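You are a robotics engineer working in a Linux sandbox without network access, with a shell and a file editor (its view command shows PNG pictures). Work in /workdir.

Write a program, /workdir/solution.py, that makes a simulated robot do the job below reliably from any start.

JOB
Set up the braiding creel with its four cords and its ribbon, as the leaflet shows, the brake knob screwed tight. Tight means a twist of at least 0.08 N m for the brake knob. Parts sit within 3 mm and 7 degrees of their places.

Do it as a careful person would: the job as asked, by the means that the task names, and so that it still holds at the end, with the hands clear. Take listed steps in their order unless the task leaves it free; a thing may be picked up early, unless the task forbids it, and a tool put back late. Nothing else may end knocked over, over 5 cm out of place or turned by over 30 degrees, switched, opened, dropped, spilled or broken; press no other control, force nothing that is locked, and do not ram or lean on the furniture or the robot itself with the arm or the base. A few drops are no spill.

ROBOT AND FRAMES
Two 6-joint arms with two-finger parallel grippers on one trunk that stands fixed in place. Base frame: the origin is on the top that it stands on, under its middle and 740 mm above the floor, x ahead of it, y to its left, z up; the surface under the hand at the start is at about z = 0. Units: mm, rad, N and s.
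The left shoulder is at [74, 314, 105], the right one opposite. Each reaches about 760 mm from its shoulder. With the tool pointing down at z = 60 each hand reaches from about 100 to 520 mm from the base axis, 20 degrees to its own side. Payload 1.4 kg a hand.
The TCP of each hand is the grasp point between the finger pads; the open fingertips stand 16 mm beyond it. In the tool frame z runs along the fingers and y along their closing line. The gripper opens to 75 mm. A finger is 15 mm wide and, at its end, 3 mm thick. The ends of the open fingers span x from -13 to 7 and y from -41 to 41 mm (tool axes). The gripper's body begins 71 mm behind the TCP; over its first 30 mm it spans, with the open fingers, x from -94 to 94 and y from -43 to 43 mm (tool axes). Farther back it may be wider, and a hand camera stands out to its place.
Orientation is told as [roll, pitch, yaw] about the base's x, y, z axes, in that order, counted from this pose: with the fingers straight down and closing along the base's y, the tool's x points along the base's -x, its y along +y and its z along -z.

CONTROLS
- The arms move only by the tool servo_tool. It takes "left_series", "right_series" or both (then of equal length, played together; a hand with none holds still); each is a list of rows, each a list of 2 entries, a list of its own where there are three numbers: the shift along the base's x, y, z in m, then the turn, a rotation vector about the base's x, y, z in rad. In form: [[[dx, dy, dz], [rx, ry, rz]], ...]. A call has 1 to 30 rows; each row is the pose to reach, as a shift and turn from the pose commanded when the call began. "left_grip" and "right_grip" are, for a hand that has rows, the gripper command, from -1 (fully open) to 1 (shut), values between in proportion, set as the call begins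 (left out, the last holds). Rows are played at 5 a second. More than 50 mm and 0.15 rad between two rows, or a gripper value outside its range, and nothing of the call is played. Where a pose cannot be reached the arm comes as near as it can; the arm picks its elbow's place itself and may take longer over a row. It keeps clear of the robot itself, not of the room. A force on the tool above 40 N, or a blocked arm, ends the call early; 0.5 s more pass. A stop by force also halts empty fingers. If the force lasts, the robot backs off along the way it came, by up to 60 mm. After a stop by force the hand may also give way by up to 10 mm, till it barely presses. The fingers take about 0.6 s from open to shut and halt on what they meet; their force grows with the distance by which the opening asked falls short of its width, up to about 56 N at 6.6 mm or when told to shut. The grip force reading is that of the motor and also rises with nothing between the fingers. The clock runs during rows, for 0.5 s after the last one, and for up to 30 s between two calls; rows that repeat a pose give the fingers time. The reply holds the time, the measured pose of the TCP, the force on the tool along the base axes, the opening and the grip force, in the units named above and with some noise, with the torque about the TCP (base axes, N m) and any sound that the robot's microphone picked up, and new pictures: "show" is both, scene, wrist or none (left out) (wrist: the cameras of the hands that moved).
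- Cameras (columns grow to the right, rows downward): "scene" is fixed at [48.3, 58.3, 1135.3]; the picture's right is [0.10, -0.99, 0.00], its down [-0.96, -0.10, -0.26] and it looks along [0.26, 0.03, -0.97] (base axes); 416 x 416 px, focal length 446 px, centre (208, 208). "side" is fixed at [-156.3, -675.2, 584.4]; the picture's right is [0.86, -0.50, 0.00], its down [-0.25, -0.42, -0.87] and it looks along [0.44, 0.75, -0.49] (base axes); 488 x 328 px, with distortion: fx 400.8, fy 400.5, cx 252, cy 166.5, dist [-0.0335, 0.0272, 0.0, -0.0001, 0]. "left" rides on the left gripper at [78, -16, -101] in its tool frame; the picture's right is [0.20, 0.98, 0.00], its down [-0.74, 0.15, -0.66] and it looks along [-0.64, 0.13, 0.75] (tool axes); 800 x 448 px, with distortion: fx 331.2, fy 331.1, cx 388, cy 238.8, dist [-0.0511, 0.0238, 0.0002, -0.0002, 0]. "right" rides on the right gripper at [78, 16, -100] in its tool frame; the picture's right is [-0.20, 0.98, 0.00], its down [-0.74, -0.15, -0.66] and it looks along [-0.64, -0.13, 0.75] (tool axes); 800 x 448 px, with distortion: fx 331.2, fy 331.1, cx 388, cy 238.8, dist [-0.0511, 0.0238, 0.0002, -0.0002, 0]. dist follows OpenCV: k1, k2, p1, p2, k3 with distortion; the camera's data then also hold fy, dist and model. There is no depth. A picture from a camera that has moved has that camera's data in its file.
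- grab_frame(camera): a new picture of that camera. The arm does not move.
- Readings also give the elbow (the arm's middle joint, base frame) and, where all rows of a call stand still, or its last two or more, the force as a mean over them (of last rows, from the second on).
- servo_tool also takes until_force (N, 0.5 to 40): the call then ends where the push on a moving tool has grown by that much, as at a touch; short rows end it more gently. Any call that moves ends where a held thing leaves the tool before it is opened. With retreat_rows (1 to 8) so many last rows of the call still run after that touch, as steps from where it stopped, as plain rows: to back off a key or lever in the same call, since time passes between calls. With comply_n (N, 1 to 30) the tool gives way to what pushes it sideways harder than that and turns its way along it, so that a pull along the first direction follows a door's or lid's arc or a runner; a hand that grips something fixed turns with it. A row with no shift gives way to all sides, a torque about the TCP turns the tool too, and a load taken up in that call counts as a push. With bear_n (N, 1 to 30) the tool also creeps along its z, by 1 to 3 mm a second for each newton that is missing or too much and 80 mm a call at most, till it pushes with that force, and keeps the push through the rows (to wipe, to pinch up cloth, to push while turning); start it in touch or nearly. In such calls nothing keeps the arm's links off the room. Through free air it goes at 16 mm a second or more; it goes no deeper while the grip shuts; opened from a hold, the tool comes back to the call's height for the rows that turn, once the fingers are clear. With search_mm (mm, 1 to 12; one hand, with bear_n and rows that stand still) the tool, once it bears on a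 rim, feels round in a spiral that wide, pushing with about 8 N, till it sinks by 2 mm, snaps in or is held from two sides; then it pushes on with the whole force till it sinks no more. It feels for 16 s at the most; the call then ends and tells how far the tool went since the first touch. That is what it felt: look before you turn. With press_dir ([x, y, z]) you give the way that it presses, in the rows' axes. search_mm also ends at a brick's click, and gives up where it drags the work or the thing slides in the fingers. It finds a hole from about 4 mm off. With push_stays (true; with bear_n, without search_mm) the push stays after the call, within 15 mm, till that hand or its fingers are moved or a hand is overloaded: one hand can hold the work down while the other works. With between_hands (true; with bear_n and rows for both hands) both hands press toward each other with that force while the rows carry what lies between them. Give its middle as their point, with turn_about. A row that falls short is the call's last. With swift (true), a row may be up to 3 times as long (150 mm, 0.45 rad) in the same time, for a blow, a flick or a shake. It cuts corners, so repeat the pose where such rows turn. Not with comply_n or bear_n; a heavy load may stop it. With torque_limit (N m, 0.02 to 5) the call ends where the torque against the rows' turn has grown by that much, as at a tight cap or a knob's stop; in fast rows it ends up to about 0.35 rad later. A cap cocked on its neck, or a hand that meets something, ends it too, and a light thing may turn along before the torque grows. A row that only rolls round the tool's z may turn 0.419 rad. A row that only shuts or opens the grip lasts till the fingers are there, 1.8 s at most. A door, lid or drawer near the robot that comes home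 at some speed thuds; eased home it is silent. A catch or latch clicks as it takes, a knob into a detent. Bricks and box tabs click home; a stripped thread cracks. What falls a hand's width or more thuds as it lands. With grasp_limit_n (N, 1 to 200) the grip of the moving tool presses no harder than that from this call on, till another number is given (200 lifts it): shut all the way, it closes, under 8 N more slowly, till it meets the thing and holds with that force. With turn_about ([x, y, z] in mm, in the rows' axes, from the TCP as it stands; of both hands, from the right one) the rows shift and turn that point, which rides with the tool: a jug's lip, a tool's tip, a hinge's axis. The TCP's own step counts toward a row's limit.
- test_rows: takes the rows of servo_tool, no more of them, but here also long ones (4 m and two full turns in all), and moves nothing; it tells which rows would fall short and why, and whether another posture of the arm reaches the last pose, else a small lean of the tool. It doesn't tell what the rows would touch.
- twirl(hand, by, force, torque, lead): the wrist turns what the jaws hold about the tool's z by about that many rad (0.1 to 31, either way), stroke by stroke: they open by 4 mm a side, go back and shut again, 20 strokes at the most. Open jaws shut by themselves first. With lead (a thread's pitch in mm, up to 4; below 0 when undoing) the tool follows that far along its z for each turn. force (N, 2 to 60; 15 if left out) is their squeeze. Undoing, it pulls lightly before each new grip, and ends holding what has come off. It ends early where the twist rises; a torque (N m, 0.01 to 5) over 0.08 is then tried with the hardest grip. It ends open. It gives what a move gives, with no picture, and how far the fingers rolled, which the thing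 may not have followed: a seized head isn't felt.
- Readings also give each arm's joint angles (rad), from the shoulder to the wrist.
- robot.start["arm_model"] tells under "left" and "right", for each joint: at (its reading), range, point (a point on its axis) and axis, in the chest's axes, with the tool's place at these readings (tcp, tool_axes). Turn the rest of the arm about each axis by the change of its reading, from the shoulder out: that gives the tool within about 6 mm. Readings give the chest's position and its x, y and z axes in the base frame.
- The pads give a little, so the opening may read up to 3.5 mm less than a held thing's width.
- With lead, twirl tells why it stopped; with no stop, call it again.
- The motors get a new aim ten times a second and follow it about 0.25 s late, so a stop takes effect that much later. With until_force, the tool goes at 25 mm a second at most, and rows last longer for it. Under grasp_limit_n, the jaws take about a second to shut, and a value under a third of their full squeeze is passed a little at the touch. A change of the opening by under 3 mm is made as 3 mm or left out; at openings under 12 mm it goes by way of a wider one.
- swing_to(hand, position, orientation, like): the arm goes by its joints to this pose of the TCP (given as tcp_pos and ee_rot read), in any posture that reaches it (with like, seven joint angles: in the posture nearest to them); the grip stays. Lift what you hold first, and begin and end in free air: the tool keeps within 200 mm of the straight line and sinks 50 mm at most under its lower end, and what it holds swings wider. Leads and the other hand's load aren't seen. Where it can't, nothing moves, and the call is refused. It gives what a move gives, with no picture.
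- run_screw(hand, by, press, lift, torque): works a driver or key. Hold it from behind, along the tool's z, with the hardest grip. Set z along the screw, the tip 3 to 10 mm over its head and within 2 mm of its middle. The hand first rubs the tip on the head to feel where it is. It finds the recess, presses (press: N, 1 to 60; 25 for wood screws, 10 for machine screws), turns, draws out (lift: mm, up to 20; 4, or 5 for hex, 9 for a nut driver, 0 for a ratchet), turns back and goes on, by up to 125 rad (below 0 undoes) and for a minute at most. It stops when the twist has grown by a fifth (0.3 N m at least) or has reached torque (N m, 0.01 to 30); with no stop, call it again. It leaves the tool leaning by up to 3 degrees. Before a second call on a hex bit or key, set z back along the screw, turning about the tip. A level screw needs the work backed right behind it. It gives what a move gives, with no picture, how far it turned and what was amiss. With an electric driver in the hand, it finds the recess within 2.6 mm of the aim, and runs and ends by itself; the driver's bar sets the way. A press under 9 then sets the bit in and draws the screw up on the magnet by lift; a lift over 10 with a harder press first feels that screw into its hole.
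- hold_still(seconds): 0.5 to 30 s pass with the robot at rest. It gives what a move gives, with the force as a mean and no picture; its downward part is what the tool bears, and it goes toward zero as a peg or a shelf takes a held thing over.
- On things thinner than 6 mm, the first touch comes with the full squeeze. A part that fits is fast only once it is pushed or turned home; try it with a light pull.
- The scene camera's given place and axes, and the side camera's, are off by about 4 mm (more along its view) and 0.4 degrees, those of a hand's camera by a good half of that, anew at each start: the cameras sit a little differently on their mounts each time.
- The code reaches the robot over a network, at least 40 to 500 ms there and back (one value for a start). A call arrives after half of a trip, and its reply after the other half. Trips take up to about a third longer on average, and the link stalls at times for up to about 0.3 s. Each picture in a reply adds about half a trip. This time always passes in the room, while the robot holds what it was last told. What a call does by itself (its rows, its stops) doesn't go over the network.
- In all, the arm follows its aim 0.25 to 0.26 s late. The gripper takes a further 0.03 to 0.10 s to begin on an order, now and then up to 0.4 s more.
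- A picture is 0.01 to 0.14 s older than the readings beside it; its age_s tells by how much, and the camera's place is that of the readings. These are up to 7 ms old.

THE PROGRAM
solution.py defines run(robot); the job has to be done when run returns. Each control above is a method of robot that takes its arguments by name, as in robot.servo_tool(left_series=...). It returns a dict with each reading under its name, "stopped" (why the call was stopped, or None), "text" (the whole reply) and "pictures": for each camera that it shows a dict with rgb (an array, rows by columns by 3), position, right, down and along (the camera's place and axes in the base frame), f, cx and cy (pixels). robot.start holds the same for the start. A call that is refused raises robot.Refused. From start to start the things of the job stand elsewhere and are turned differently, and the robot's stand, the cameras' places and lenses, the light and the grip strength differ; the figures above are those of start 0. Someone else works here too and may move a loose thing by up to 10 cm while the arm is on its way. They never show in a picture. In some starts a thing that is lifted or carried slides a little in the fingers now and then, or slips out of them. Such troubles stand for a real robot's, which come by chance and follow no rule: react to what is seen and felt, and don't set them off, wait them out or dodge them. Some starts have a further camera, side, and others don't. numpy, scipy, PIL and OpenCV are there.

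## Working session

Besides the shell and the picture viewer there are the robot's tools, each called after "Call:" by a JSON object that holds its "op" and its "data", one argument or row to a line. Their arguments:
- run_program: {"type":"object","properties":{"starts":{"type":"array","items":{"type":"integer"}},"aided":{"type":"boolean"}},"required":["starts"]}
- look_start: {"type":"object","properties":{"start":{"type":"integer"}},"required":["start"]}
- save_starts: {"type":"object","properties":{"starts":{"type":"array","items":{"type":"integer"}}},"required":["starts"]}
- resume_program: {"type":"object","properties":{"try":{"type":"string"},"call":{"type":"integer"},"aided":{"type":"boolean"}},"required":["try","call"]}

Start 0 reads:
time: 0.0
left_tcp_pos: [223.0, 505.9, 120.2]
left_ee_rot: [0.0, 0.016, 0.012]
left_contact_force: [0.4, 0.2, 0.7]
left_moment: [-0.04, -0.01, 0.01]
left_width: 75.0
left_finger_force: 0.1
left_joint angles: [-0.777, 0.087, 0.0, 1.756, 1.309, 1.581, -0.764]
left_elbow: [90.9, 329.9, 367.9]
right_tcp_pos: [398.8, -294.8, 128.3]
right_ee_rot: [0.01, 0.017, -0.007]
right_contact_force: [-0.3, -0.2, -1.0]
right_moment: [-0.02, -0.05, 0.0]
right_width: 75.0
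right_finger_force: 0.2
right_joint angles: [0.009, 0.454, 0.0, 1.257, 1.449, 1.56, 0.016]
right_elbow: [195.9, -299.1, 342.0]
chest position: [0.0, -0.0, 105.1]
chest axes: [[1.0, 0.0, 0.0], [0.0, 1.0, 0.0], [0.0, 0.0, 1.0]]
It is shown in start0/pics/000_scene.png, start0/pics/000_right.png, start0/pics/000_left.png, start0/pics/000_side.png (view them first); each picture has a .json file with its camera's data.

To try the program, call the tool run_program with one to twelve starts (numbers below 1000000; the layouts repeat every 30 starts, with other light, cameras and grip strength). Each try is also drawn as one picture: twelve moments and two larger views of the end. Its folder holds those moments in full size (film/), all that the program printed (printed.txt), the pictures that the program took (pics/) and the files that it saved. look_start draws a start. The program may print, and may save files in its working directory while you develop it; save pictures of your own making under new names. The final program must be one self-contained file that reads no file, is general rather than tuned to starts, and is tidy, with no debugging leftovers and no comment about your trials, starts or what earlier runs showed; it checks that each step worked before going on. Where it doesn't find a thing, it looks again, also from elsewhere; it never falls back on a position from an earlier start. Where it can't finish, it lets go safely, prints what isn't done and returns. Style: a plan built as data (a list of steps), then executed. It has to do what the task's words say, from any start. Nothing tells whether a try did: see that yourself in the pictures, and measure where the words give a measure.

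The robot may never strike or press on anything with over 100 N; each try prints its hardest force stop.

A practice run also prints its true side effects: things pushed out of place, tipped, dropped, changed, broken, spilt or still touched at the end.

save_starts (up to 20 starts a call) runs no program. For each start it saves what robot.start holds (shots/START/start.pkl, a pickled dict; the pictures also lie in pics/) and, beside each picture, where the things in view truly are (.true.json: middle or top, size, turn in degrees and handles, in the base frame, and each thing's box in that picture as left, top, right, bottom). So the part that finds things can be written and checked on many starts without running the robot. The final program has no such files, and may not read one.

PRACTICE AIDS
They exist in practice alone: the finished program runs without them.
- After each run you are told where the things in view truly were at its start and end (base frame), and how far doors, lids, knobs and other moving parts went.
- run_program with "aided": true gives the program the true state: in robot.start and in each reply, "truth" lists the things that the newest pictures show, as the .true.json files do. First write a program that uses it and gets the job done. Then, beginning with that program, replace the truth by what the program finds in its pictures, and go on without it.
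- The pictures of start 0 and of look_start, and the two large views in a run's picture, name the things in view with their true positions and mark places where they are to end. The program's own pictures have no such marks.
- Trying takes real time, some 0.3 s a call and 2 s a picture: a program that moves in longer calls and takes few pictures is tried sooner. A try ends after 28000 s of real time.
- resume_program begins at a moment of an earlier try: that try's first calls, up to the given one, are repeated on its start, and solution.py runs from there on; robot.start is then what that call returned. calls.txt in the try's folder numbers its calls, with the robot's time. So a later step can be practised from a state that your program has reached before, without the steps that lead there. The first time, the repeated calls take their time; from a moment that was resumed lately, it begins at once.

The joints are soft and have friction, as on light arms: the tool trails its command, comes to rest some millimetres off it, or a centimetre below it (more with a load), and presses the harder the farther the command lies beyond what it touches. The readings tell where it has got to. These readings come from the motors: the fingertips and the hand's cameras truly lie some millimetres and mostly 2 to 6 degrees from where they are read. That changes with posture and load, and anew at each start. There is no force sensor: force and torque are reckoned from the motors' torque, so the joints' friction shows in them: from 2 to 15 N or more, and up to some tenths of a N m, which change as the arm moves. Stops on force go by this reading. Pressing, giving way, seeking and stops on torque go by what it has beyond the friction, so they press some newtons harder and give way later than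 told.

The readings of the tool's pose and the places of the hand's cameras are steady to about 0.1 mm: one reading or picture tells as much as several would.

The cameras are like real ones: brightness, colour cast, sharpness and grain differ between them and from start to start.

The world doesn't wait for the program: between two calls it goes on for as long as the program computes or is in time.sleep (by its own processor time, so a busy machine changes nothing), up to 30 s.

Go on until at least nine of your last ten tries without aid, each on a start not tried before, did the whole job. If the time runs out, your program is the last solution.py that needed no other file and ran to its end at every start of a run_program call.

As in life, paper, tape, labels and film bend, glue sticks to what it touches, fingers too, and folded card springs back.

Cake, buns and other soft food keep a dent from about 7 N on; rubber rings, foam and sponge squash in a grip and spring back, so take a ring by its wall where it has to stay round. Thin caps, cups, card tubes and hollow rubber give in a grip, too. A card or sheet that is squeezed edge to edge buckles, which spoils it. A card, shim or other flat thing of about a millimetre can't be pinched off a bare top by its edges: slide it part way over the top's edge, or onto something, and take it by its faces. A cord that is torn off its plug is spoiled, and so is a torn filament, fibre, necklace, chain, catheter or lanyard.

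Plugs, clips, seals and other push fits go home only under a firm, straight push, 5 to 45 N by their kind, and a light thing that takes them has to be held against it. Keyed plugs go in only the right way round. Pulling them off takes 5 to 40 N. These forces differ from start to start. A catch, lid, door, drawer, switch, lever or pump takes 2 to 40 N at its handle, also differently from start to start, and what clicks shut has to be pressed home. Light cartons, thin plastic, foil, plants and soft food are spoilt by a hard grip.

```bash
cd /workdir; ls -laR . | head -60; cat start0/pics/*.json; nproc; free -g; python3 --version
```

```text
.:
total 16
drwxr-xr-x  4 agent agent 4096 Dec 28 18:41 .
drwxr-xr-x 22 root  root  4096 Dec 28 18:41 ..
drwxr-xr-x  2 agent agent 4096 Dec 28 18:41 pics
drwxr-xr-x  3 agent agent 4096 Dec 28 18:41 start0

./pics:
total 8
drwxr-xr-x 2 agent agent 4096 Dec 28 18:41 .
drwxr-xr-x 4 agent agent 4096 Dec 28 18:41 ..

./start0:
total 12
drwxr-xr-x 3 agent agent 4096 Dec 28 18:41 .
drwxr-xr-x 4 agent agent 4096 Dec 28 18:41 ..
drwxr-xr-x 2 agent agent 4096 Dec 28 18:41 pics

./start0/pics:
total 1484
drwxr-xr-x 2 agent agent   4096 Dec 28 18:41 .
drwxr-xr-x 3 agent agent   4096 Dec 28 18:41 ..
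-rw-r--r-- 1 agent agent    273 Jan  1  1970 000_left.json
-rw-r--r-- 1 agent agent 505277 Jan  1  1970 000_left.png
-rw-r--r-- 1 agent agent    276 Jan  1  1970 000_right.json
-rw-r--r-- 1 agent agent 436999 Jan  1  1970 000_right.png
-rw-r--r-- 1 agent agent    193 Jan  1  1970 000_scene.json
-rw-r--r-- 1 agent agent 271160 Jan  1  1970 000_scene.png
-rw-r--r-- 1 agent agent    273 Jan  1  1970 000_side.json
-rw-r--r-- 1 agent agent 274412 Jan  1  1970 000_side.png
{"position": [146.6, 488.1, 223.0], "right": [-0.2145, 0.9767, 0.0028], "down": [0.7465, 0.1621, 0.6453], "along": [0.6298, 0.1405, -0.764], "f": 331.2, "cx": 388.0, "cy": 238.8, "fy": 331.1, "dist": [-0.0511, 0.0238, 0.0002, -0.0002, 0], "model": "radial", "age_s": 0.053}{"position": [323.1, -279.1, 231.2], "right": [0.2108, 0.9775, 0.0072], "down": [0.7471, -0.1659, 0.6437], "along": [0.6304, -0.1304, -0.7653], "f": 331.2, "cx": 388.0, "cy": 238.8, "fy": 331.1, "dist": [-0.0511, 0.0238, 0.0002, -0.0002, 0], "model": "radial", "age_s": 0.031}{"position": [48.3, 58.3, 1135.3], "right": [0.104, -0.9946, 0.0], "down": [-0.9602, -0.1004, -0.2605], "along": [0.2591, 0.0271, -0.9655], "f": 445.6, "cx": 208.0, "cy": 208.0, "age_s": 0.021}{"position": [-156.3, -675.2, 584.4], "right": [0.8636, -0.5042, 0.0], "down": [-0.2467, -0.4225, -0.8721], "along": [0.4397, 0.7532, -0.4893], "f": 400.8, "cx": 252.0, "cy": 166.5, "fy": 400.5, "dist": [-0.0335, 0.0272, 0.0, -0.0001, 0], "model": "radial", "age_s": 0.051}2
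               total        used        free      shared  buff/cache   available
Mem:               3           0           3           0           0           3
Swap:              0           0           0
Python 3.13.15
```

View /workdir/start0/pics/000_scene.png

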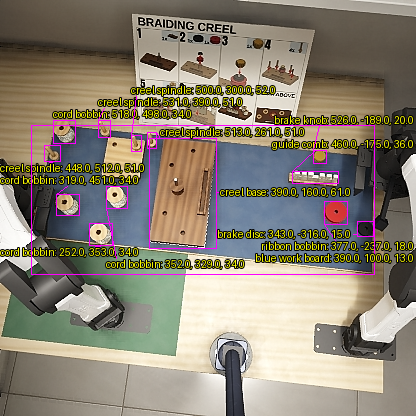

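View /workdir/start0/pics/000_right.png

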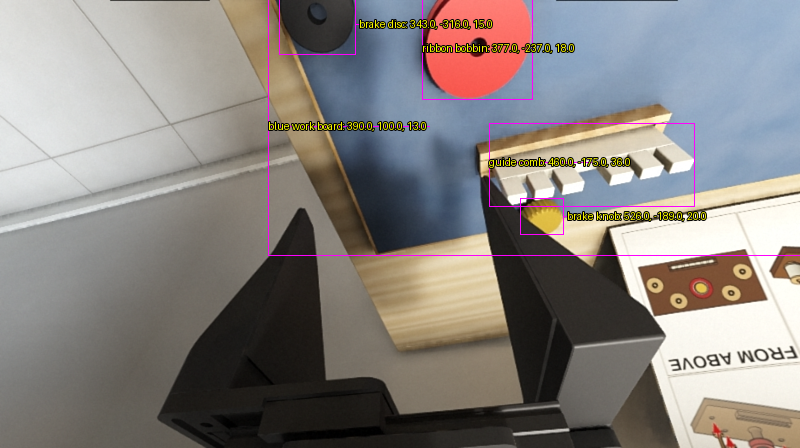

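View /workdir/start0/pics/000_left.png

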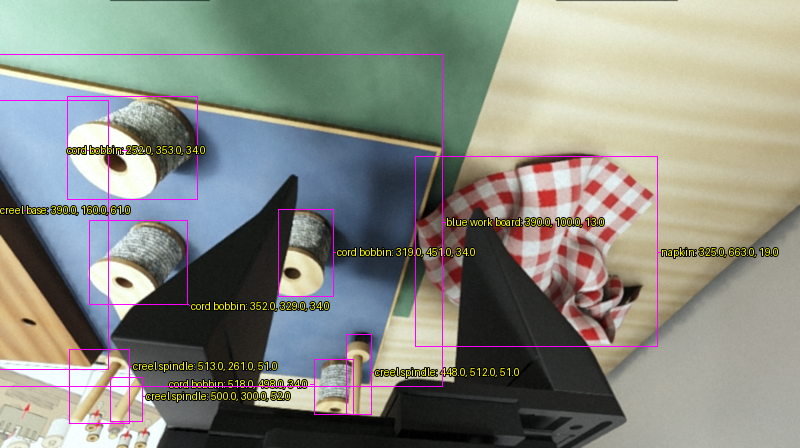

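View /workdir/start0/pics/000_side.png

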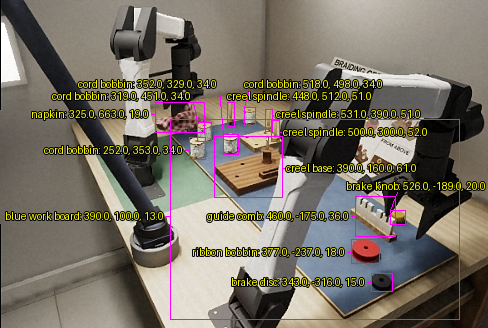

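Call:
{"op": "save_starts", "data": {
  "starts": [0,1,2,3,4,5,6,7,8,9,10,11,12,13,14,15,16,17,18,19]
}}

```text
shots/0: start.pkl, pics/000_scene.true.json, pics/000_right.true.json, pics/000_left.true.json, pics/000_side.true.json
shots/1: start.pkl, pics/000_scene.true.json, pics/000_right.true.json, pics/000_left.true.json, pics/000_side.true.json
shots/2: start.pkl, pics/000_scene.true.json, pics/000_right.true.json, pics/000_left.true.json, pics/000_side.true.json
shots/3: start.pkl, pics/000_scene.true.json, pics/000_right.true.json, pics/000_left.true.json, pics/000_side.true.json
shots/4: start.pkl, pics/000_scene.true.json, pics/000_right.true.json, pics/000_left.true.json, pics/000_side.true.json
shots/5: start.pkl, pics/000_scene.true.json, pics/000_right.true.json, pics/000_left.true.json, pics/000_side.true.json
shots/6: start.pkl, pics/000_scene.true.json, pics/000_right.true.json, pics/000_left.true.json, pics/000_side.true.json
shots/7: start.pkl, pics/000_scene.true.json, pics/000_right.true.json, pics/000_left.true.json, pics/000_side.true.json
shots/8: start.pkl, pics/000_scene.true.json, pics/000_right.true.json, pics/000_left.true.json, pics/000_side.true.json
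shots/9: start.pkl, pics/000_scene.true.json, pics/000_right.true.json, pics/000_left.true.json, pics/000_side.true.json
shots/10: start.pkl, pics/000_scene.true.json, pics/000_right.true.json, pics/000_left.true.json, pics/000_side.true.json
shots/11: start.pkl, pics/000_scene.true.json, pics/000_right.true.json, pics/000_left.true.json, pics/000_side.true.json
shots/12: start.pkl, pics/000_scene.true.json, pics/000_right.true.json, pics/000_left.true.json, pics/000_side.true.json
shots/13: start.pkl, pics/000_scene.true.json, pics/000_right.true.json, pics/000_left.true.json, pics/000_side.true.json
shots/14: start.pkl, pics/000_scene.true.json, pics/000_right.true.json, pics/000_left.true.json, pics/000_side.true.json
shots/15: start.pkl, pics/000_scene.true.json, pics/000_right.true.json, pics/000_left.true.json, pics/000_side.true.json
shots/16: start.pkl, pics/000_scene.true.json, pics/000_right.true.json, pics/000_left.true.json, pics/000_side.true.json
shots/17: start.pkl, pics/000_scene.true.json, pics/000_right.true.json, pics/000_left.true.json, pics/000_side.true.json
shots/18: start.pkl, pics/000_scene.true.json, pics/000_right.true.json, pics/000_left.true.json, pics/000_side.true.json
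shots/19: start.pkl, pics/000_scene.true.json, pics/000_right.true.json, pics/000_left.true.json, pics/000_side.true.json
```

Call:
{"op": "save_starts", "data": {
  "starts": [20,21,22,23,24,25,26,27,28,29]
}}

```text
shots/20: start.pkl, pics/000_scene.true.json, pics/000_right.true.json, pics/000_left.true.json, pics/000_side.true.json
shots/21: start.pkl, pics/000_scene.true.json, pics/000_right.true.json, pics/000_left.true.json, pics/000_side.true.json
shots/22: start.pkl, pics/000_scene.true.json, pics/000_right.true.json, pics/000_left.true.json, pics/000_side.true.json
shots/23: start.pkl, pics/000_scene.true.json, pics/000_right.true.json, pics/000_left.true.json, pics/000_side.true.json
shots/24: start.pkl, pics/000_scene.true.json, pics/000_right.true.json, pics/000_left.true.json, pics/000_side.true.json
shots/25: start.pkl, pics/000_scene.true.json, pics/000_right.true.json, pics/000_left.true.json, pics/000_side.true.json
shots/26: start.pkl, pics/000_scene.true.json, pics/000_right.true.json, pics/000_left.true.json, pics/000_side.true.json
shots/27: start.pkl, pics/000_scene.true.json, pics/000_right.true.json, pics/000_left.true.json, pics/000_side.true.json
shots/28: start.pkl, pics/000_scene.true.json, pics/000_right.true.json, pics/000_left.true.json, pics/000_side.true.json
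shots/29: start.pkl, pics/000_scene.true.json, pics/000_right.true.json, pics/000_left.true.json, pics/000_side.true.json
```

```bash
cd /workdir; ls -R shots/0; cat shots/0/pics/000_scene.true.json; echo; python3 -c "
import pickle
s=pickle.load(open('shots/0/start.pkl','rb'))
for k,v in s.items():
    if k=='pictures':
        for c,p in v.items(): print(c,{a:(b if a!='rgb' else b.shape) for a,b in p.items()})
    else: print(k,':',v)
"
```

```text
shots/0:
pics
start.pkl

shots/0/pics:
000_left.json
000_left.png
000_left.true.json
000_right.json
000_right.png
000_right.true.json
000_scene.json
000_scene.png
000_scene.true.json
000_side.json
000_side.png
000_side.true.json
{"time_s": 0.0, "things": [{"name": "creel base", "centre": [390.0, 160.0, 61.0], "size": [280.0, 140.0, 104.0], "yaw": 0.0, "tilt": 0, "foot_top_z": [9.0, 113.0], "box": [149, 138, 216, 248]}, {"name": "creel spindle", "centre": [448.0, 512.0, 51.0], "size": [24.0, 24.0, 84.0], "yaw": -178.0, "tilt": 0, "foot_top_z": [9.0, 93.0], "box": [44, 145, 60, 161]}, {"name": "cord bobbin", "centre": [518.0, 498.0, 34.0], "size": [44.0, 44.0, 50.0], "yaw": 35.0, "tilt": 0, "foot_top_z": [9.0, 59.0], "box": [53, 120, 75, 143]}, {"name": "creel spindle", "centre": [513.0, 261.0, 51.0], "size": [24.0, 24.0, 84.0], "yaw": 5.0, "tilt": 0, "foot_top_z": [9.0, 93.0], "box": [147, 132, 156, 148]}, {"name": "cord bobbin", "centre": [319.0, 451.0, 34.0], "size": [44.0, 44.0, 50.0], "yaw": 63.0, "tilt": 0, "foot_top_z": [9.0, 59.0], "box": [56, 194, 79, 215]}, {"name": "creel spindle", "centre": [531.0, 390.0, 51.0], "size": [24.0, 24.0, 84.0], "yaw": 6.0, "tilt": 0, "foot_top_z": [9.0, 93.0], "box": [98, 120, 110, 137]}, {"name": "cord bobbin", "centre": [252.0, 353.0, 34.0], "size": [44.0, 44.0, 50.0], "yaw": -113.0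, "tilt": 0, "foot_top_z": [9.0, 59.0], "box": [89, 223, 112, 245]}, {"name": "creel spindle", "centre": [500.0, 300.0, 52.0], "size": [24.0, 24.0, 84.0], "yaw": -90.0, "tilt": 0, "foot_top_z": [10.0, 94.0], "box": [131, 135, 141, 151]}, {"name": "cord bobbin", "centre": [352.0, 329.0, 34.0], "size": [44.0, 44.0, 50.0], "yaw": -115.0, "tilt": 0, "foot_top_z": [9.0, 59.0], "box": [106, 186, 127, 208]}, {"name": "ribbon bobbin", "centre": [377.0, -237.0, 18.0], "size": [56.0, 56.0, 18.0], "yaw": 137.0, "tilt": 0, "foot_top_z": [9.0, 27.0], "box": [324, 201, 347, 224]}, {"name": "brake disc", "centre": [343.0, -316.0, 15.0], "size": [38.0, 38.0, 11.0], "yaw": -96.0, "tilt": 0, "foot_top_z": [9.0, 20.0], "box": [357, 221, 373, 236]}, {"name": "guide comb", "centre": [460.0, -175.0, 36.0], "size": [110.0, 8.0, 54.0], "yaw": -90.0, "tilt": 0, "foot_top_z": [9.0, 63.0], "box": [292, 171, 338, 183]}, {"name": "brake knob", "centre": [526.0, -189.0, 20.0], "size": [32.0, 32.0, 21.0], "yaw": 92.0, "tilt": 0, "foot_top_z": [9.0, 30.0], "box": [313, 150, 326, 163]}, {"name": "napkin", "centre": [325.0, 663.0, 19.0], "corners": [[289.0, 535.0, 14.0], [389.0, 619.0, 3.0], [357.0, 774.0, 5.0], [216.0, 656.0, 6.0]], "top_z": 71.0, "own_corners": [[330.0, 776.0, 1.0], [367.0, 684.0, 1.0], [285.0, 569.0, 1.0], [240.0, 722.0, 1.0]], "lies_open": 0.33}, {"name": "blue work board", "centre": [390.0, 100.0, 13.0], "size": [880.0, 320.0, 26.0], "yaw": -90.0, "tilt": 0, "foot_top_z": [0.0, 26.0], "box": [31, 125, 374, 274]}]}
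stopped : None
text : time: 0.0
left_tcp_pos: [223.0, 505.9, 120.2]
left_ee_rot: [0.0, 0.016, 0.012]
left_contact_force: [0.4, 0.2, 0.7]
left_moment: [-0.04, -0.01, 0.01]
left_width: 75.0
left_finger_force: 0.1
left_joint angles: [-0.777, 0.087, 0.0, 1.756, 1.309, 1.581, -0.764]
left_elbow: [90.9, 329.9, 367.9]
right_tcp_pos: [398.8, -294.8, 128.3]
right_ee_rot: [0.01, 0.017, -0.007]
right_contact_force: [-0.3, -0.2, -1.0]
right_moment: [-0.02, -0.05, 0.0]
right_width: 75.0
right_finger_force: 0.2
right_joint angles: [0.009, 0.454, 0.0, 1.257, 1.449, 1.56, 0.016]
right_elbow: [195.9, -299.1, 342.0]
chest position: [0.0, -0.0, 105.1]
chest axes: [[1.0, 0.0, 0.0], [0.0, 1.0, 0.0], [0.0, 0.0, 1.0]]
time : 0.0
left_tcp_pos : [223.0, 505.9, 120.2]
left_ee_rot : [0.0, 0.016, 0.012]
left_contact_force : [0.4, 0.2, 0.7]
left_moment : [-0.04, -0.01, 0.01]
left_width : 75.0
left_finger_force : 0.1
left_joint angles : [-0.777, 0.087, 0.0, 1.756, 1.309, 1.581, -0.764]
left_elbow : [90.9, 329.9, 367.9]
right_tcp_pos : [398.8, -294.8, 128.3]
right_ee_rot : [0.01, 0.017, -0.007]
right_contact_force : [-0.3, -0.2, -1.0]
right_moment : [-0.02, -0.05, 0.0]
right_width : 75.0
right_finger_force : 0.2
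right_joint angles : [0.009, 0.454, 0.0, 1.257, 1.449, 1.56, 0.016]
right_elbow : [195.9, -299.1, 342.0]
chest position : [0.0, -0.0, 105.1]
chest axes : [[1.0, 0.0, 0.0], [0.0, 1.0, 0.0], [0.0, 0.0, 1.0]]
scene {'position': array([  48.3,   58.3, 1135.3]), 'right': array([ 0.104 , -0.9946,  0.    ]), 'down': array([-0.9602, -0.1004, -0.2605]), 'along': array([ 0.2591,  0.0271, -0.9655]), 'f': 445.6, 'cx': 208.0, 'cy': 208.0, 'age_s': 0.021, 'rgb': (416, 416, 3)}
right {'position': array([ 323.1, -279.1,  231.2]), 'right': array([0.2108, 0.9775, 0.0072]), 'down': array([ 0.7471, -0.1659,  0.6437]), 'along': array([ 0.6304, -0.1304, -0.7653]), 'f': 331.2, 'cx': 388.0, 'cy': 238.8, 'fy': 331.1, 'dist': array([-0.0511,  0.0238,  0.0002, -0.0002,  0.    ]), 'model': 'radial', 'age_s': 0.031, 'rgb': (448, 800, 3)}
left {'position': array([146.6, 488.1, 223. ]), 'right': array([-0.2145,  0.9767,  0.0028]), 'down': array([0.7465, 0.1621, 0.6453]), 'along': array([ 0.6298,  0.1405, -0.764 ]), 'f': 331.2, 'cx': 388.0, 'cy': 238.8, 'fy': 331.1, 'dist': array([-0.0511,  0.0238,  0.0002, -0.0002,  0.    ]), 'model': 'radial', 'age_s': 0.053, 'rgb': (448, 800, 3)}
side {'position': array([-156.3, -675.2,  584.4]), 'right': array([ 0.8636, -0.5042,  0.    ]), 'down': array([-0.2467, -0.4225, -0.8721]), 'along': array([ 0.4397,  0.7532, -0.4893]), 'f': 400.8, 'cx': 252.0, 'cy': 166.5, 'fy': 400.5, 'dist': array([-0.0335,  0.0272,  0.    , -0.0001,  0.    ]), 'model': 'radial', 'age_s': 0.051, 'rgb': (328, 488, 3)}
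arm_model : {'left': {'at': [-0.77754, 0.08727, 0.0, 1.7565, 1.3097, 1.58197, -0.76498], 'range': [[-2.58309, 3.01942], [-1.53589, 2.05949], [0.0, 0.0], [0.03491, 3.05433], [-1.53589, 1.53589], [0.03491, 3.10669], [-2.05949, 2.05949]], 'point': [[60.0, 300.0, -40.9], [74.3, 314.0, 0.0], [74.3, 314.0, 0.0], [90.7, 330.1, 263.0], [270.3, 507.0, 254.8], [297.8, 534.1, 180.3], [269.1, 506.4, 145.5]], 'axis': [[0.0, 0.0, -1.0], [-0.7015, 0.7127, 0.0], [0.0, 0.0, 0.0], [-0.7015, 0.7127, 0.0], [-0.7015, 0.7127, 0.0], [0.7126, 0.7014, -0.0119], [0.0163, 0.0004, 0.9999]], 'slides': [False, False, False, False, False, False, False], 'tcp': [223.0, 505.8, 15.2], 'tool_axes': [[-0.9998, -0.0125, 0.0163], [-0.0125, 0.9999, -0.0002], [-0.0163, -0.0004, -0.9999]]}, 'right': {'at': [0.00785, 0.45379, 0.0, 1.25629, 1.44793, 1.56015, 0.01501], 'range': [[-2.58309, 3.01942], [-1.53589, 2.05949], [0.0, 0.0], [0.03491, 3.05433], [-1.53589, 1.53589], [0.03491, 3.10669], [-2.05949, 2.05949]], 'point': [[60.0, -300.0, -40.9], [80.0, -299.8, 0.0], [80.0, -299.8, 0.0], [195.7, -298.9, 237.3], [446.7, -296.9, 262.7], [485.0, -296.6, 188.1], [444.9, -296.6, 153.4]], 'axis': [[0.0, 0.0, 1.0], [-0.0079, 1.0, 0.0], [0.0, 0.0, 0.0], [-0.0079, 1.0, 0.0], [-0.0079, 1.0, 0.0], [-0.9998, -0.0079, 0.0165], [-0.0166, 0.0106, -0.9998]], 'slides': [False, False, False, False, False, False, False], 'tcp': [398.7, -294.9, 23.2], 'tool_axes': [[-0.9998, 0.0071, 0.0166], [0.0073, 0.9999, 0.0104], [-0.0166, 0.0106, -0.9998]]}}
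```

```bash
cd /workdir; mkdir -p v; cat > montage.py <<'E'
import sys, cv2, numpy as np
def mont(files, out, cols=3, scale=1.0, labels=None):
    ims=[cv2.imread(f) if isinstance(f,str) else f for f in files]
    ims=[cv2.resize(i,None,fx=scale,fy=scale,interpolation=cv2.INTER_CUBIC if scale>1 else cv2.INTER_AREA) for i in ims]
    h=max(i.shape[0] for i in ims); w=max(i.shape[1] for i in ims)
    rows=(len(ims)+cols-1)//cols
    M=np.zeros((rows*h,cols*w,3),np.uint8)
    for k,i in enumerate(ims):
        r,c=divmod(k,cols); M[r*h:r*h+i.shape[0],c*w:c*w+i.shape[1]]=i
        if labels: cv2.putText(M,str(labels[k]),(c*w+4,r*h+16),cv2.FONT_HERSHEY_SIMPLEX,0.5,(0,255,255),1,cv2.LINE_AA)
    cv2.imwrite(out,M)
E
python3 -c "
from montage import *
mont([f'shots/{i}/pics/000_scene.png' for i in range(12)],'v/m1.png',4,1.0,list(range(12)))
mont([f'shots/{i}/pics/000_scene.png' for i in range(12,24)],'v/m2.png',4,1.0,list(range(12,24)))
mont([f'shots/0/pics/000_scene.png'],'v/s0.png',1,3.0)
"
```

```text
(no output)
```

View /workdir/v/m1.png

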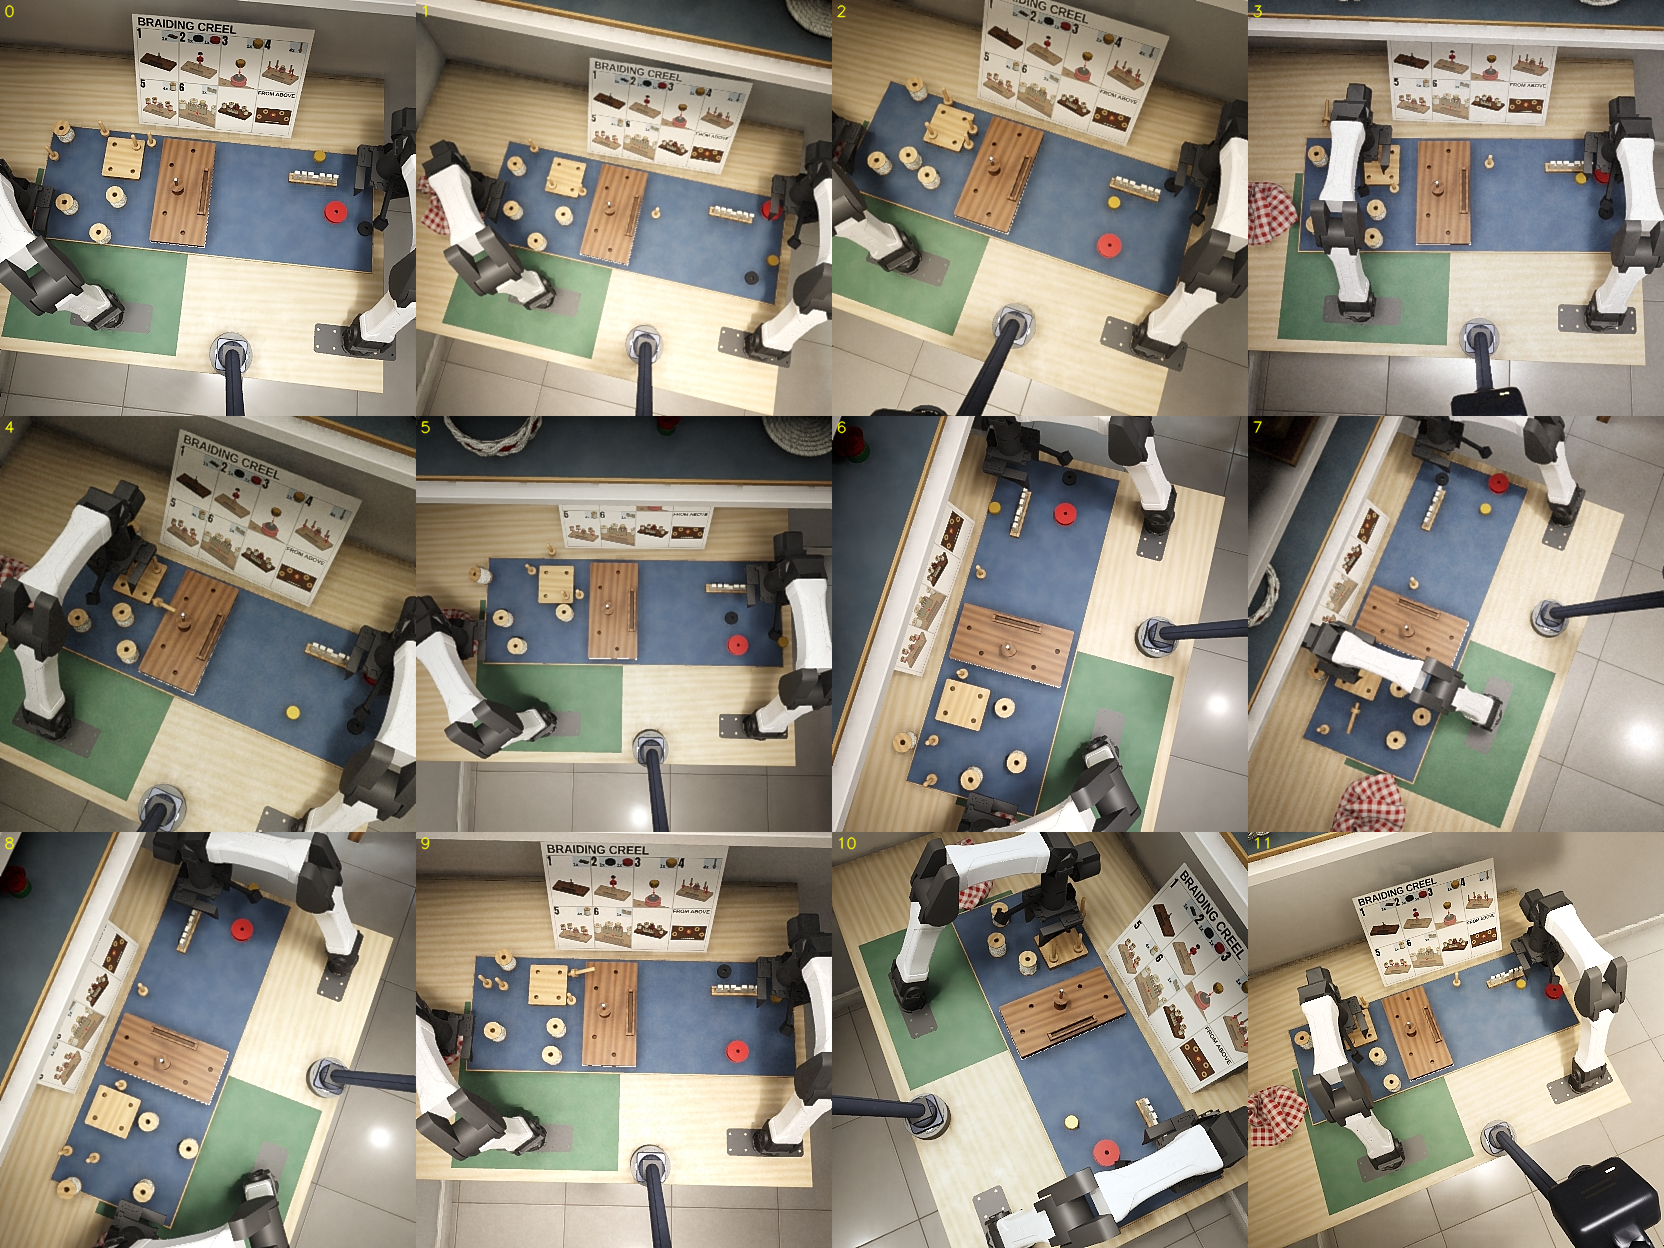

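View /workdir/v/s0.png

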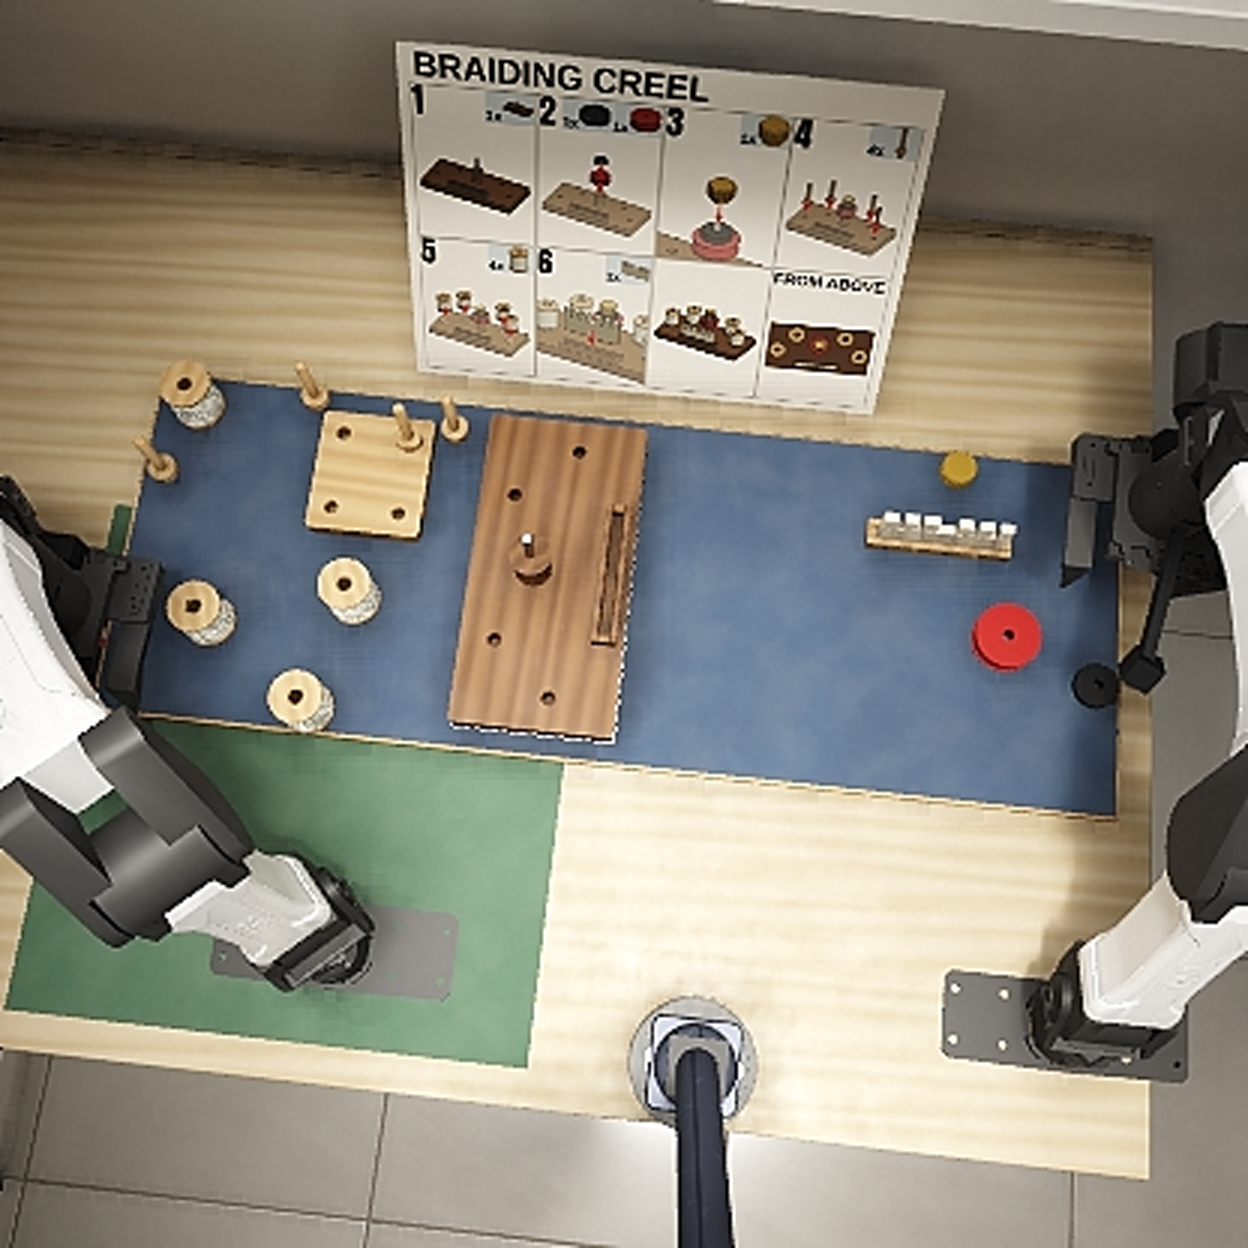

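```bash
cd /workdir; cat > tr.py <<'E'
import json,glob
def truth(i):
    T={}
    for f in glob.glob(f'shots/{i}/pics/*.true.json'):
        for t in json.load(open(f))['things']:
            T[(t['name'],tuple(t['centre']))]=t
    return list(T.values())
E
python3 -c "
from tr import *
for i in range(30):
    T=truth(i)
    print('==',i, 'side' if glob.glob(f'shots/{i}/pics/*side*') else '')
    by={}
    for t in T: by.setdefault(t['name'],[]).append(t)
    s=''
    for n in sorted(by):
        if n=='napkin': continue
        s+=' |'+n.replace('creel ','').replace('brake ','')+':'
        for t in by[n]:
            c=t['centre']; s+=' (%d,%d,%d'%tuple(c)
            if n in('creel base','guide comb','blue work board') or t['tilt']: s+=' y%d'%t['yaw']
            if t['tilt']: s+=' T%d'%t['tilt']
            s+=')'
    print(s)
"
```

```text
== 0 side
 |blue work board: (390,100,13 y-90) |disc: (343,-316,15) |knob: (526,-189,20) |cord bobbin: (518,498,34) (319,451,34) (252,353,34) (352,329,34) |base: (390,160,61 y0) |spindle: (448,512,51) (513,261,51) (531,390,51) (500,300,52) |guide comb: (460,-175,36 y-90) |ribbon bobbin: (377,-237,18)
== 1 side
 |blue work board: (340,100,13 y-90) |disc: (242,-262,15) |knob: (303,-311,20) |cord bobbin: (412,479,34) (204,355,34) (278,449,34) (295,300,34) |base: (340,160,61 y0) |spindle: (380,360,52) (379,268,51) (481,446,51) (360,42,51) |guide comb: (410,-175,36 y-90) |leaflet: (622,85,133) |ribbon bobbin: (452,-292,18)
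== 2 side
 |blue work board: (340,100,13 y-90) |disc: (456,-263,15) |knob: (359,-135,20) |cord bobbin: (486,447,34) (262,453,34) (300,385,34) (267,321,34) |base: (340,160,61 y0) |spindle: (380,360,52) (427,267,51) (482,358,51) (384,261,51) |guide comb: (410,-175,36 y-90) |leaflet: (622,87,133) |ribbon bobbin: (252,-155,18)
== 3 side
 |blue work board: (377,44,13 y-88) |disc: (338,-326,15) |knob: (426,-260,20) |cord bobbin: (458,442,34) (269,429,34) (241,280,34) (316,276,34) |base: (375,104,61 y2) |spindle: (593,439,10 y58 T97) (378,235,51) (543,359,42) (455,-14,51) |guide comb: (457,-228,36 y-88) |leaflet: (677,45,133) |ribbon bobbin: (445,-324,18)
== 4 side
 |blue work board: (390,50,13 y-90) |disc: (331,-328,15) |knob: (301,-185,20) |cord bobbin: (573,356,25) (302,359,34) (278,219,34) (356,270,34) |base: (390,110,61 y0) |spindle: (516,337,52 y79 T3) (419,192,32 y-39 T62) (500,250,52) |guide comb: (460,-225,36 y-90) |leaflet: (671,71,133) |purple work board: (550,115,-182) |ribbon bobbin: (465,-334,18)
== 5 side
 |blue work board: (390,50,13 y-90) |disc: (374,-237,15) |knob: (305,-383,20) |cord bobbin: (486,501,31 y125 T23) (360,427,34) (281,383,34) (379,250,34) |base: (390,110,61 y0) |spindle: (503,351,51) (430,250,52) (566,296,42) (433,209,51) |guide comb: (460,-225,36 y-90) |leaflet: (678,50,133) |ribbon bobbin: (294,-252,18)
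== 6 side
 |blue work board: (340,50,13 y-90) |disc: (313,-356,15) |knob: (478,-221,20) |cord bobbin: (522,398,25) (345,435,34) (254,372,34) (314,260,34) |base: (340,110,61 y0) |spindle: (435,463,51) (435,209,51) (457,377,51) (462,-41,51) |guide comb: (410,-225,36 y-90) |leaflet: (624,29,133) |ribbon bobbin: (298,-253,18)
== 7 side
 |blue work board: (340,100,13 y-90) |disc: (423,-272,15) |knob: (274,-229,20) |cord bobbin: (524,362,25) (222,370,34) (262,449,34) (304,325,34) |base: (340,160,61 y0) |spindle: (446,493,51) (395,265,51) (391,440,19 y-178 T97) (377,49,51) |guide comb: (410,-175,36 y-90) |leaflet: (615,100,133) |purple work board: (500,165,-182) |ribbon bobbin: (267,-317,18)
== 8 side
 |blue work board: (392,38,13 y-90) |disc: (511,-337,15) |knob: (345,-401,20) |cord bobbin: (493,469,34) (325,412,34) (261,282,34) (375,258,34) |base: (393,98,61 y0) |spindle: (533,392,51) (471,199,51) (466,384,51) (511,-40,51) |guide comb: (462,-238,36 y-90) |leaflet: (672,53,133) |ribbon bobbin: (334,-286,18)
== 9 side
 |blue work board: (390,50,13 y-90) |disc: (517,-199,15) |knob: (445,-337,20) |cord bobbin: (528,395,34) (331,410,34) (272,258,34) (345,250,34) |base: (390,110,61 y0) |spindle: (463,441,51) (421,214,51) (457,398,51) (502,191,33 y157 T61) |guide comb: (460,-225,36 y-90) |leaflet: (670,58,133) |ribbon bobbin: (295,-228,18)
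== 10 side
 |blue work board: (390,50,13 y-90) |disc: (343,-327,15) |knob: (293,-145,20) |cord bobbin: (455,419,34) (354,422,34) (312,341,34) (363,260,34) |base: (390,110,61 y0) |spindle: (558,349,42) (430,250,52) (500,250,52) |guide comb: (460,-225,36 y-90) |leaflet: (670,15,133) |purple work board: (550,115,-182) |ribbon bobbin: (335,-237,18)
== 11 side
 |blue work board: (390,50,13 y-90) |disc: (471,-384,15) |knob: (421,-263,20) |cord bobbin: (483,439,34) (275,390,34) (258,230,34) (352,245,34) |base: (390,110,61 y0) |spindle: (430,310,52) (533,232,51) (537,331,51) (499,-68,51) |guide comb: (460,-225,36 y-90) |leaflet: (674,-57,133) |ribbon bobbin: (362,-356,18)
== 12 side
 |blue work board: (340,100,13 y-90) |disc: (242,-256,15) |knob: (322,-252,20) |cord bobbin: (417,502,34) (243,463,34) (321,418,34) (265,302,34) |base: (340,160,61 y0) |spindle: (496,407,51) (313,64,51) (478,520,51) (483,295,51) |guide comb: (410,-175,36 y-90) |ribbon bobbin: (344,-177,18)
== 13 side
 |blue work board: (390,50,13 y-90) |disc: (319,-388,15) |knob: (509,-288,20) |cord bobbin: (561,397,32 y-130 T23) (351,347,34) (323,421,34) (333,247,34) |base: (390,110,61 y0) |spindle: (439,473,51) (526,-35,51) (480,418,51) (539,178,17 y60 T100) |guide comb: (460,-225,36 y-90) |leaflet: (664,58,133) |ribbon bobbin: (313,-271,18)
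== 14 side
 |blue work board: (290,100,13 y-90) |disc: (338,-283,15) |knob: (317,-210,20) |cord bobbin: (343,463,34) (153,388,34) (229,399,34) (245,300,34) |base: (290,160,61 y0) |spindle: (459,463,42) (249,267,19 y-77 T97) (469,413,42) (352,43,51) |guide comb: (360,-175,36 y-90) |leaflet: (577,59,133) |ribbon bobbin: (195,-240,18)
== 15 side
 |blue work board: (390,50,13 y-90) |disc: (321,-336,15) |knob: (524,-208,20) |cord bobbin: (478,407,34) (339,383,34) (246,322,34) (346,235,34) |base: (390,110,61 y0) |spindle: (451,468,51) (472,191,32 y176 T62) (527,344,51) (512,215,51) |guide comb: (460,-225,36 y-90) |purple work board: (550,115,-182) |ribbon bobbin: (293,-189,18)
== 16 side
 |blue work board: (340,100,13 y-90) |disc: (258,-334,15) |knob: (248,-232,20) |cord bobbin: (497,452,34) (356,501,34) (251,491,34) (307,294,34) |base: (340,160,61 y0) |spindle: (380,360,52) (325,41,51) (496,352,51) (472,261,51) |guide comb: (410,-175,36 y-90) |ribbon bobbin: (475,-189,18)
== 17 side
 |blue work board: (340,100,13 y-90) |disc: (255,-299,15) |knob: (398,-352,14 y58 T28) |cord bobbin: (441,408,34) (361,414,34) (278,438,34) (274,282,34) |base: (340,160,61 y0) |spindle: (406,517,51) (425,-10,51) (507,432,42) (371,19,51) |guide comb: (410,-175,36 y-90) |ribbon bobbin: (352,-203,18)
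== 18 side
 |blue work board: (340,100,13 y-90) |disc: (478,-238,15) |knob: (286,-230,20) |cord bobbin: (495,445,34) (320,482,34) (197,373,34) (295,300,34) |base: (340,160,61 y0) |spindle: (382,536,51) (354,16,51) (442,516,51) (450,300,52) |guide comb: (410,-175,36 y-90) |leaflet: (615,100,133) |ribbon bobbin: (290,-302,18)
== 19 side
 |blue work board: (390,50,13 y-90) |disc: (302,-242,15) |knob: (507,-257,20) |cord bobbin: (448,456,34) (295,409,34) (264,341,34) (356,226,34) |base: (390,110,61 y0) |spindle: (563,403,42) (518,-32,51) (573,340,42) (500,250,52) |guide comb: (460,-225,36 y-90) |leaflet: (675,9,133) |ribbon bobbin: (306,-156,18)
== 20 side
 |blue work board: (340,50,13 y-90) |disc: (294,-204,15) |knob: (429,-363,20) |cord bobbin: (427,436,34) (220,302,34) (211,219,34) (295,250,34) |base: (340,110,61 y0) |spindle: (437,381,51) (355,11,51) (495,367,51) (530,270,10 y95 T97) |guide comb: (410,-225,36 y-90) |leaflet: (615,50,133) |ribbon bobbin: (355,-341,18)
== 21 side
 |blue work board: (390,50,13 y-90) |disc: (299,-305,15) |knob: (301,-235,20) |cord bobbin: (573,367,25) (415,409,34) (325,367,34) (345,250,34) |base: (390,110,61 y0) |spindle: (526,475,51) (435,210,51) (565,426,42) (435,-77,51) |guide comb: (460,-225,36 y-90) |leaflet: (673,38,133) |ribbon bobbin: (494,-359,18)
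== 22 side
 |blue work board: (390,100,13 y-90) |disc: (313,-240,15) |knob: (529,-224,20) |cord bobbin: (572,460,29 y-70 T14) (423,533,34) (357,462,34) (345,300,34) |base: (390,160,61 y0) |spindle: (484,493,51) (459,57,51) (579,352,10 y-86 T98) (322,38,51) |guide comb: (460,-175,36 y-90) |ribbon bobbin: (402,-339,18)
== 23 side
 |blue work board: (390,100,13 y-90) |disc: (504,-297,15) |knob: (501,-235,20) |cord bobbin: (508,499,34) (281,366,34) (368,431,34) (372,299,34) |base: (390,160,61 y0) |spindle: (539,392,51) (542,57,51) (462,425,51) (477,45,51) |guide comb: (460,-175,36 y-90) |ribbon bobbin: (323,-283,18)
== 24 side
 |blue work board: (340,100,13 y-90) |disc: (250,-325,15) |knob: (324,-151,20) |cord bobbin: (517,391,30 y22 T16) (378,489,34) (266,434,34) (334,26,34) |base: (340,160,61 y0) |spindle: (488,479,51) (472,55,51) (406,432,51) (526,315,15 y95 T104) |guide comb: (410,-175,36 y-90) |leaflet: (625,86,133) |ribbon bobbin: (429,-321,18)
== 25 side
 |blue work board: (341,98,13 y-90) |disc: (284,-222,15) |knob: (361,-154,20) |cord bobbin: (395,422,34) (271,470,34) (247,398,34) (408,31,34) |base: (341,158,61 y0) |spindle: (494,439,51) (369,258,51) (424,607,10 y-7 T97) (314,328,51) |guide comb: (411,-177,36 y-90) |ribbon bobbin: (418,-285,18)
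== 26 side
 |blue work board: (340,100,13 y-90) |disc: (245,12,15) |knob: (470,-269,20) |cord bobbin: (387,465,34) (236,417,34) (218,347,34) (295,300,34) |base: (340,160,61 y0) |spindle: (481,424,51) (380,300,52) (569,473,10 y121 T97) (450,300,52) |guide comb: (410,-175,36 y-90) |leaflet: (620,100,133) |ribbon bobbin: (260,-247,18)
== 27 side
 |blue work board: (390,50,13 y-90) |disc: (452,-337,15) |knob: (368,-313,20) |cord bobbin: (566,337,30 y122 T17) (310,421,34) (376,335,34) (345,250,34) |base: (390,110,61 y0) |spindle: (448,500,42) (430,250,52) (500,310,52) (528,220,51) |guide comb: (460,-225,36 y-90) |leaflet: (683,50,133) |ribbon bobbin: (309,-186,18)
== 28 side
 |blue work board: (390,50,13 y-90) |disc: (528,-297,15) |knob: (508,-200,20) |cord bobbin: (453,368,34) (284,313,34) (428,482,34) (502,-7,34) |base: (390,110,61 y0) |spindle: (531,422,51) (382,259,51) (500,310,52) (479,211,51) |guide comb: (460,-225,36 y-90) |leaflet: (671,30,133) |ribbon bobbin: (320,-188,18)
== 29 side
 |blue work board: (389,47,13 y-90) |disc: (410,-309,15) |knob: (375,-384,20) |cord bobbin: (448,480,34) (311,433,34) (371,355,34) (343,261,34) |base: (389,107,61 y0) |spindle: (504,395,51) (421,-16,51) (459,363,51) (500,247,52) |guide comb: (457,-228,36 y-90) |ribbon bobbin: (318,-188,18)
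```

Call:
{"op": "look_start", "data": {
  "start": 4
}}

```text
time: 0.0
left_tcp_pos: [397.8, 293.7, 115.4]
left_ee_rot: [-0.012, 0.01, 0.005]
left_contact_force: [1.3, 0.2, 0.9]
left_moment: [0.01, 0.03, 0.0]
left_width: 75.0
left_finger_force: 0.1
left_joint angles: [0.01, 0.44, 0.0, 1.326, 1.386, 1.559, 0.016]
left_elbow: [192.0, 298.9, 344.1]
right_tcp_pos: [398.1, -294.5, 122.5]
right_ee_rot: [0.011, 0.017, -0.003]
right_contact_force: [1.1, -0.2, -0.1]
right_moment: [0.01, 0.02, -0.01]
right_width: 75.0
right_finger_force: 0.0
right_joint angles: [0.009, 0.45, 0.0, 1.285, 1.424, 1.56, 0.014]
right_elbow: [194.8, -299.1, 343.2]
chest position: [-0.0, -0.0, 105.0]
chest axes: [[1.0, 0.0, 0.0], [0.0, 1.0, 0.0], [0.0, 0.0, 1.0]]
pictures: runs/003_start4/pics/000_scene.png, runs/003_start4/pics/000_right.png, runs/003_start4/pics/000_left.png, runs/003_start4/pics/000_side.png
```

View /workdir/runs/003_start4/pics/000_left.png

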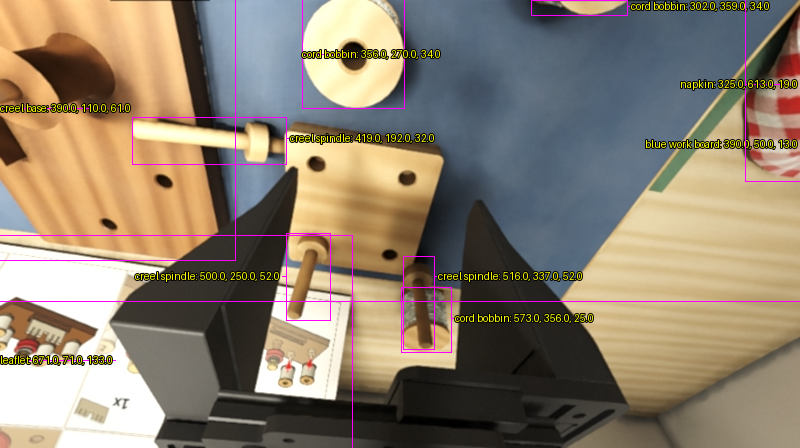

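```bash
cd /workdir; python3 -c "
from montage import *
mont([f'shots/{i}/pics/000_side.png' for i in [3,4,5,9,13,14,15,17,22,24,25,27]],'v/m3.png',3,1.15,[3,4,5,9,13,14,15,17,22,24,25,27])
mont([f'shots/{i}/pics/000_scene.png' for i in range(18,30)],'v/m2.png',4,1.0,list(range(18,30)))
"
```

```text
(no output)
```

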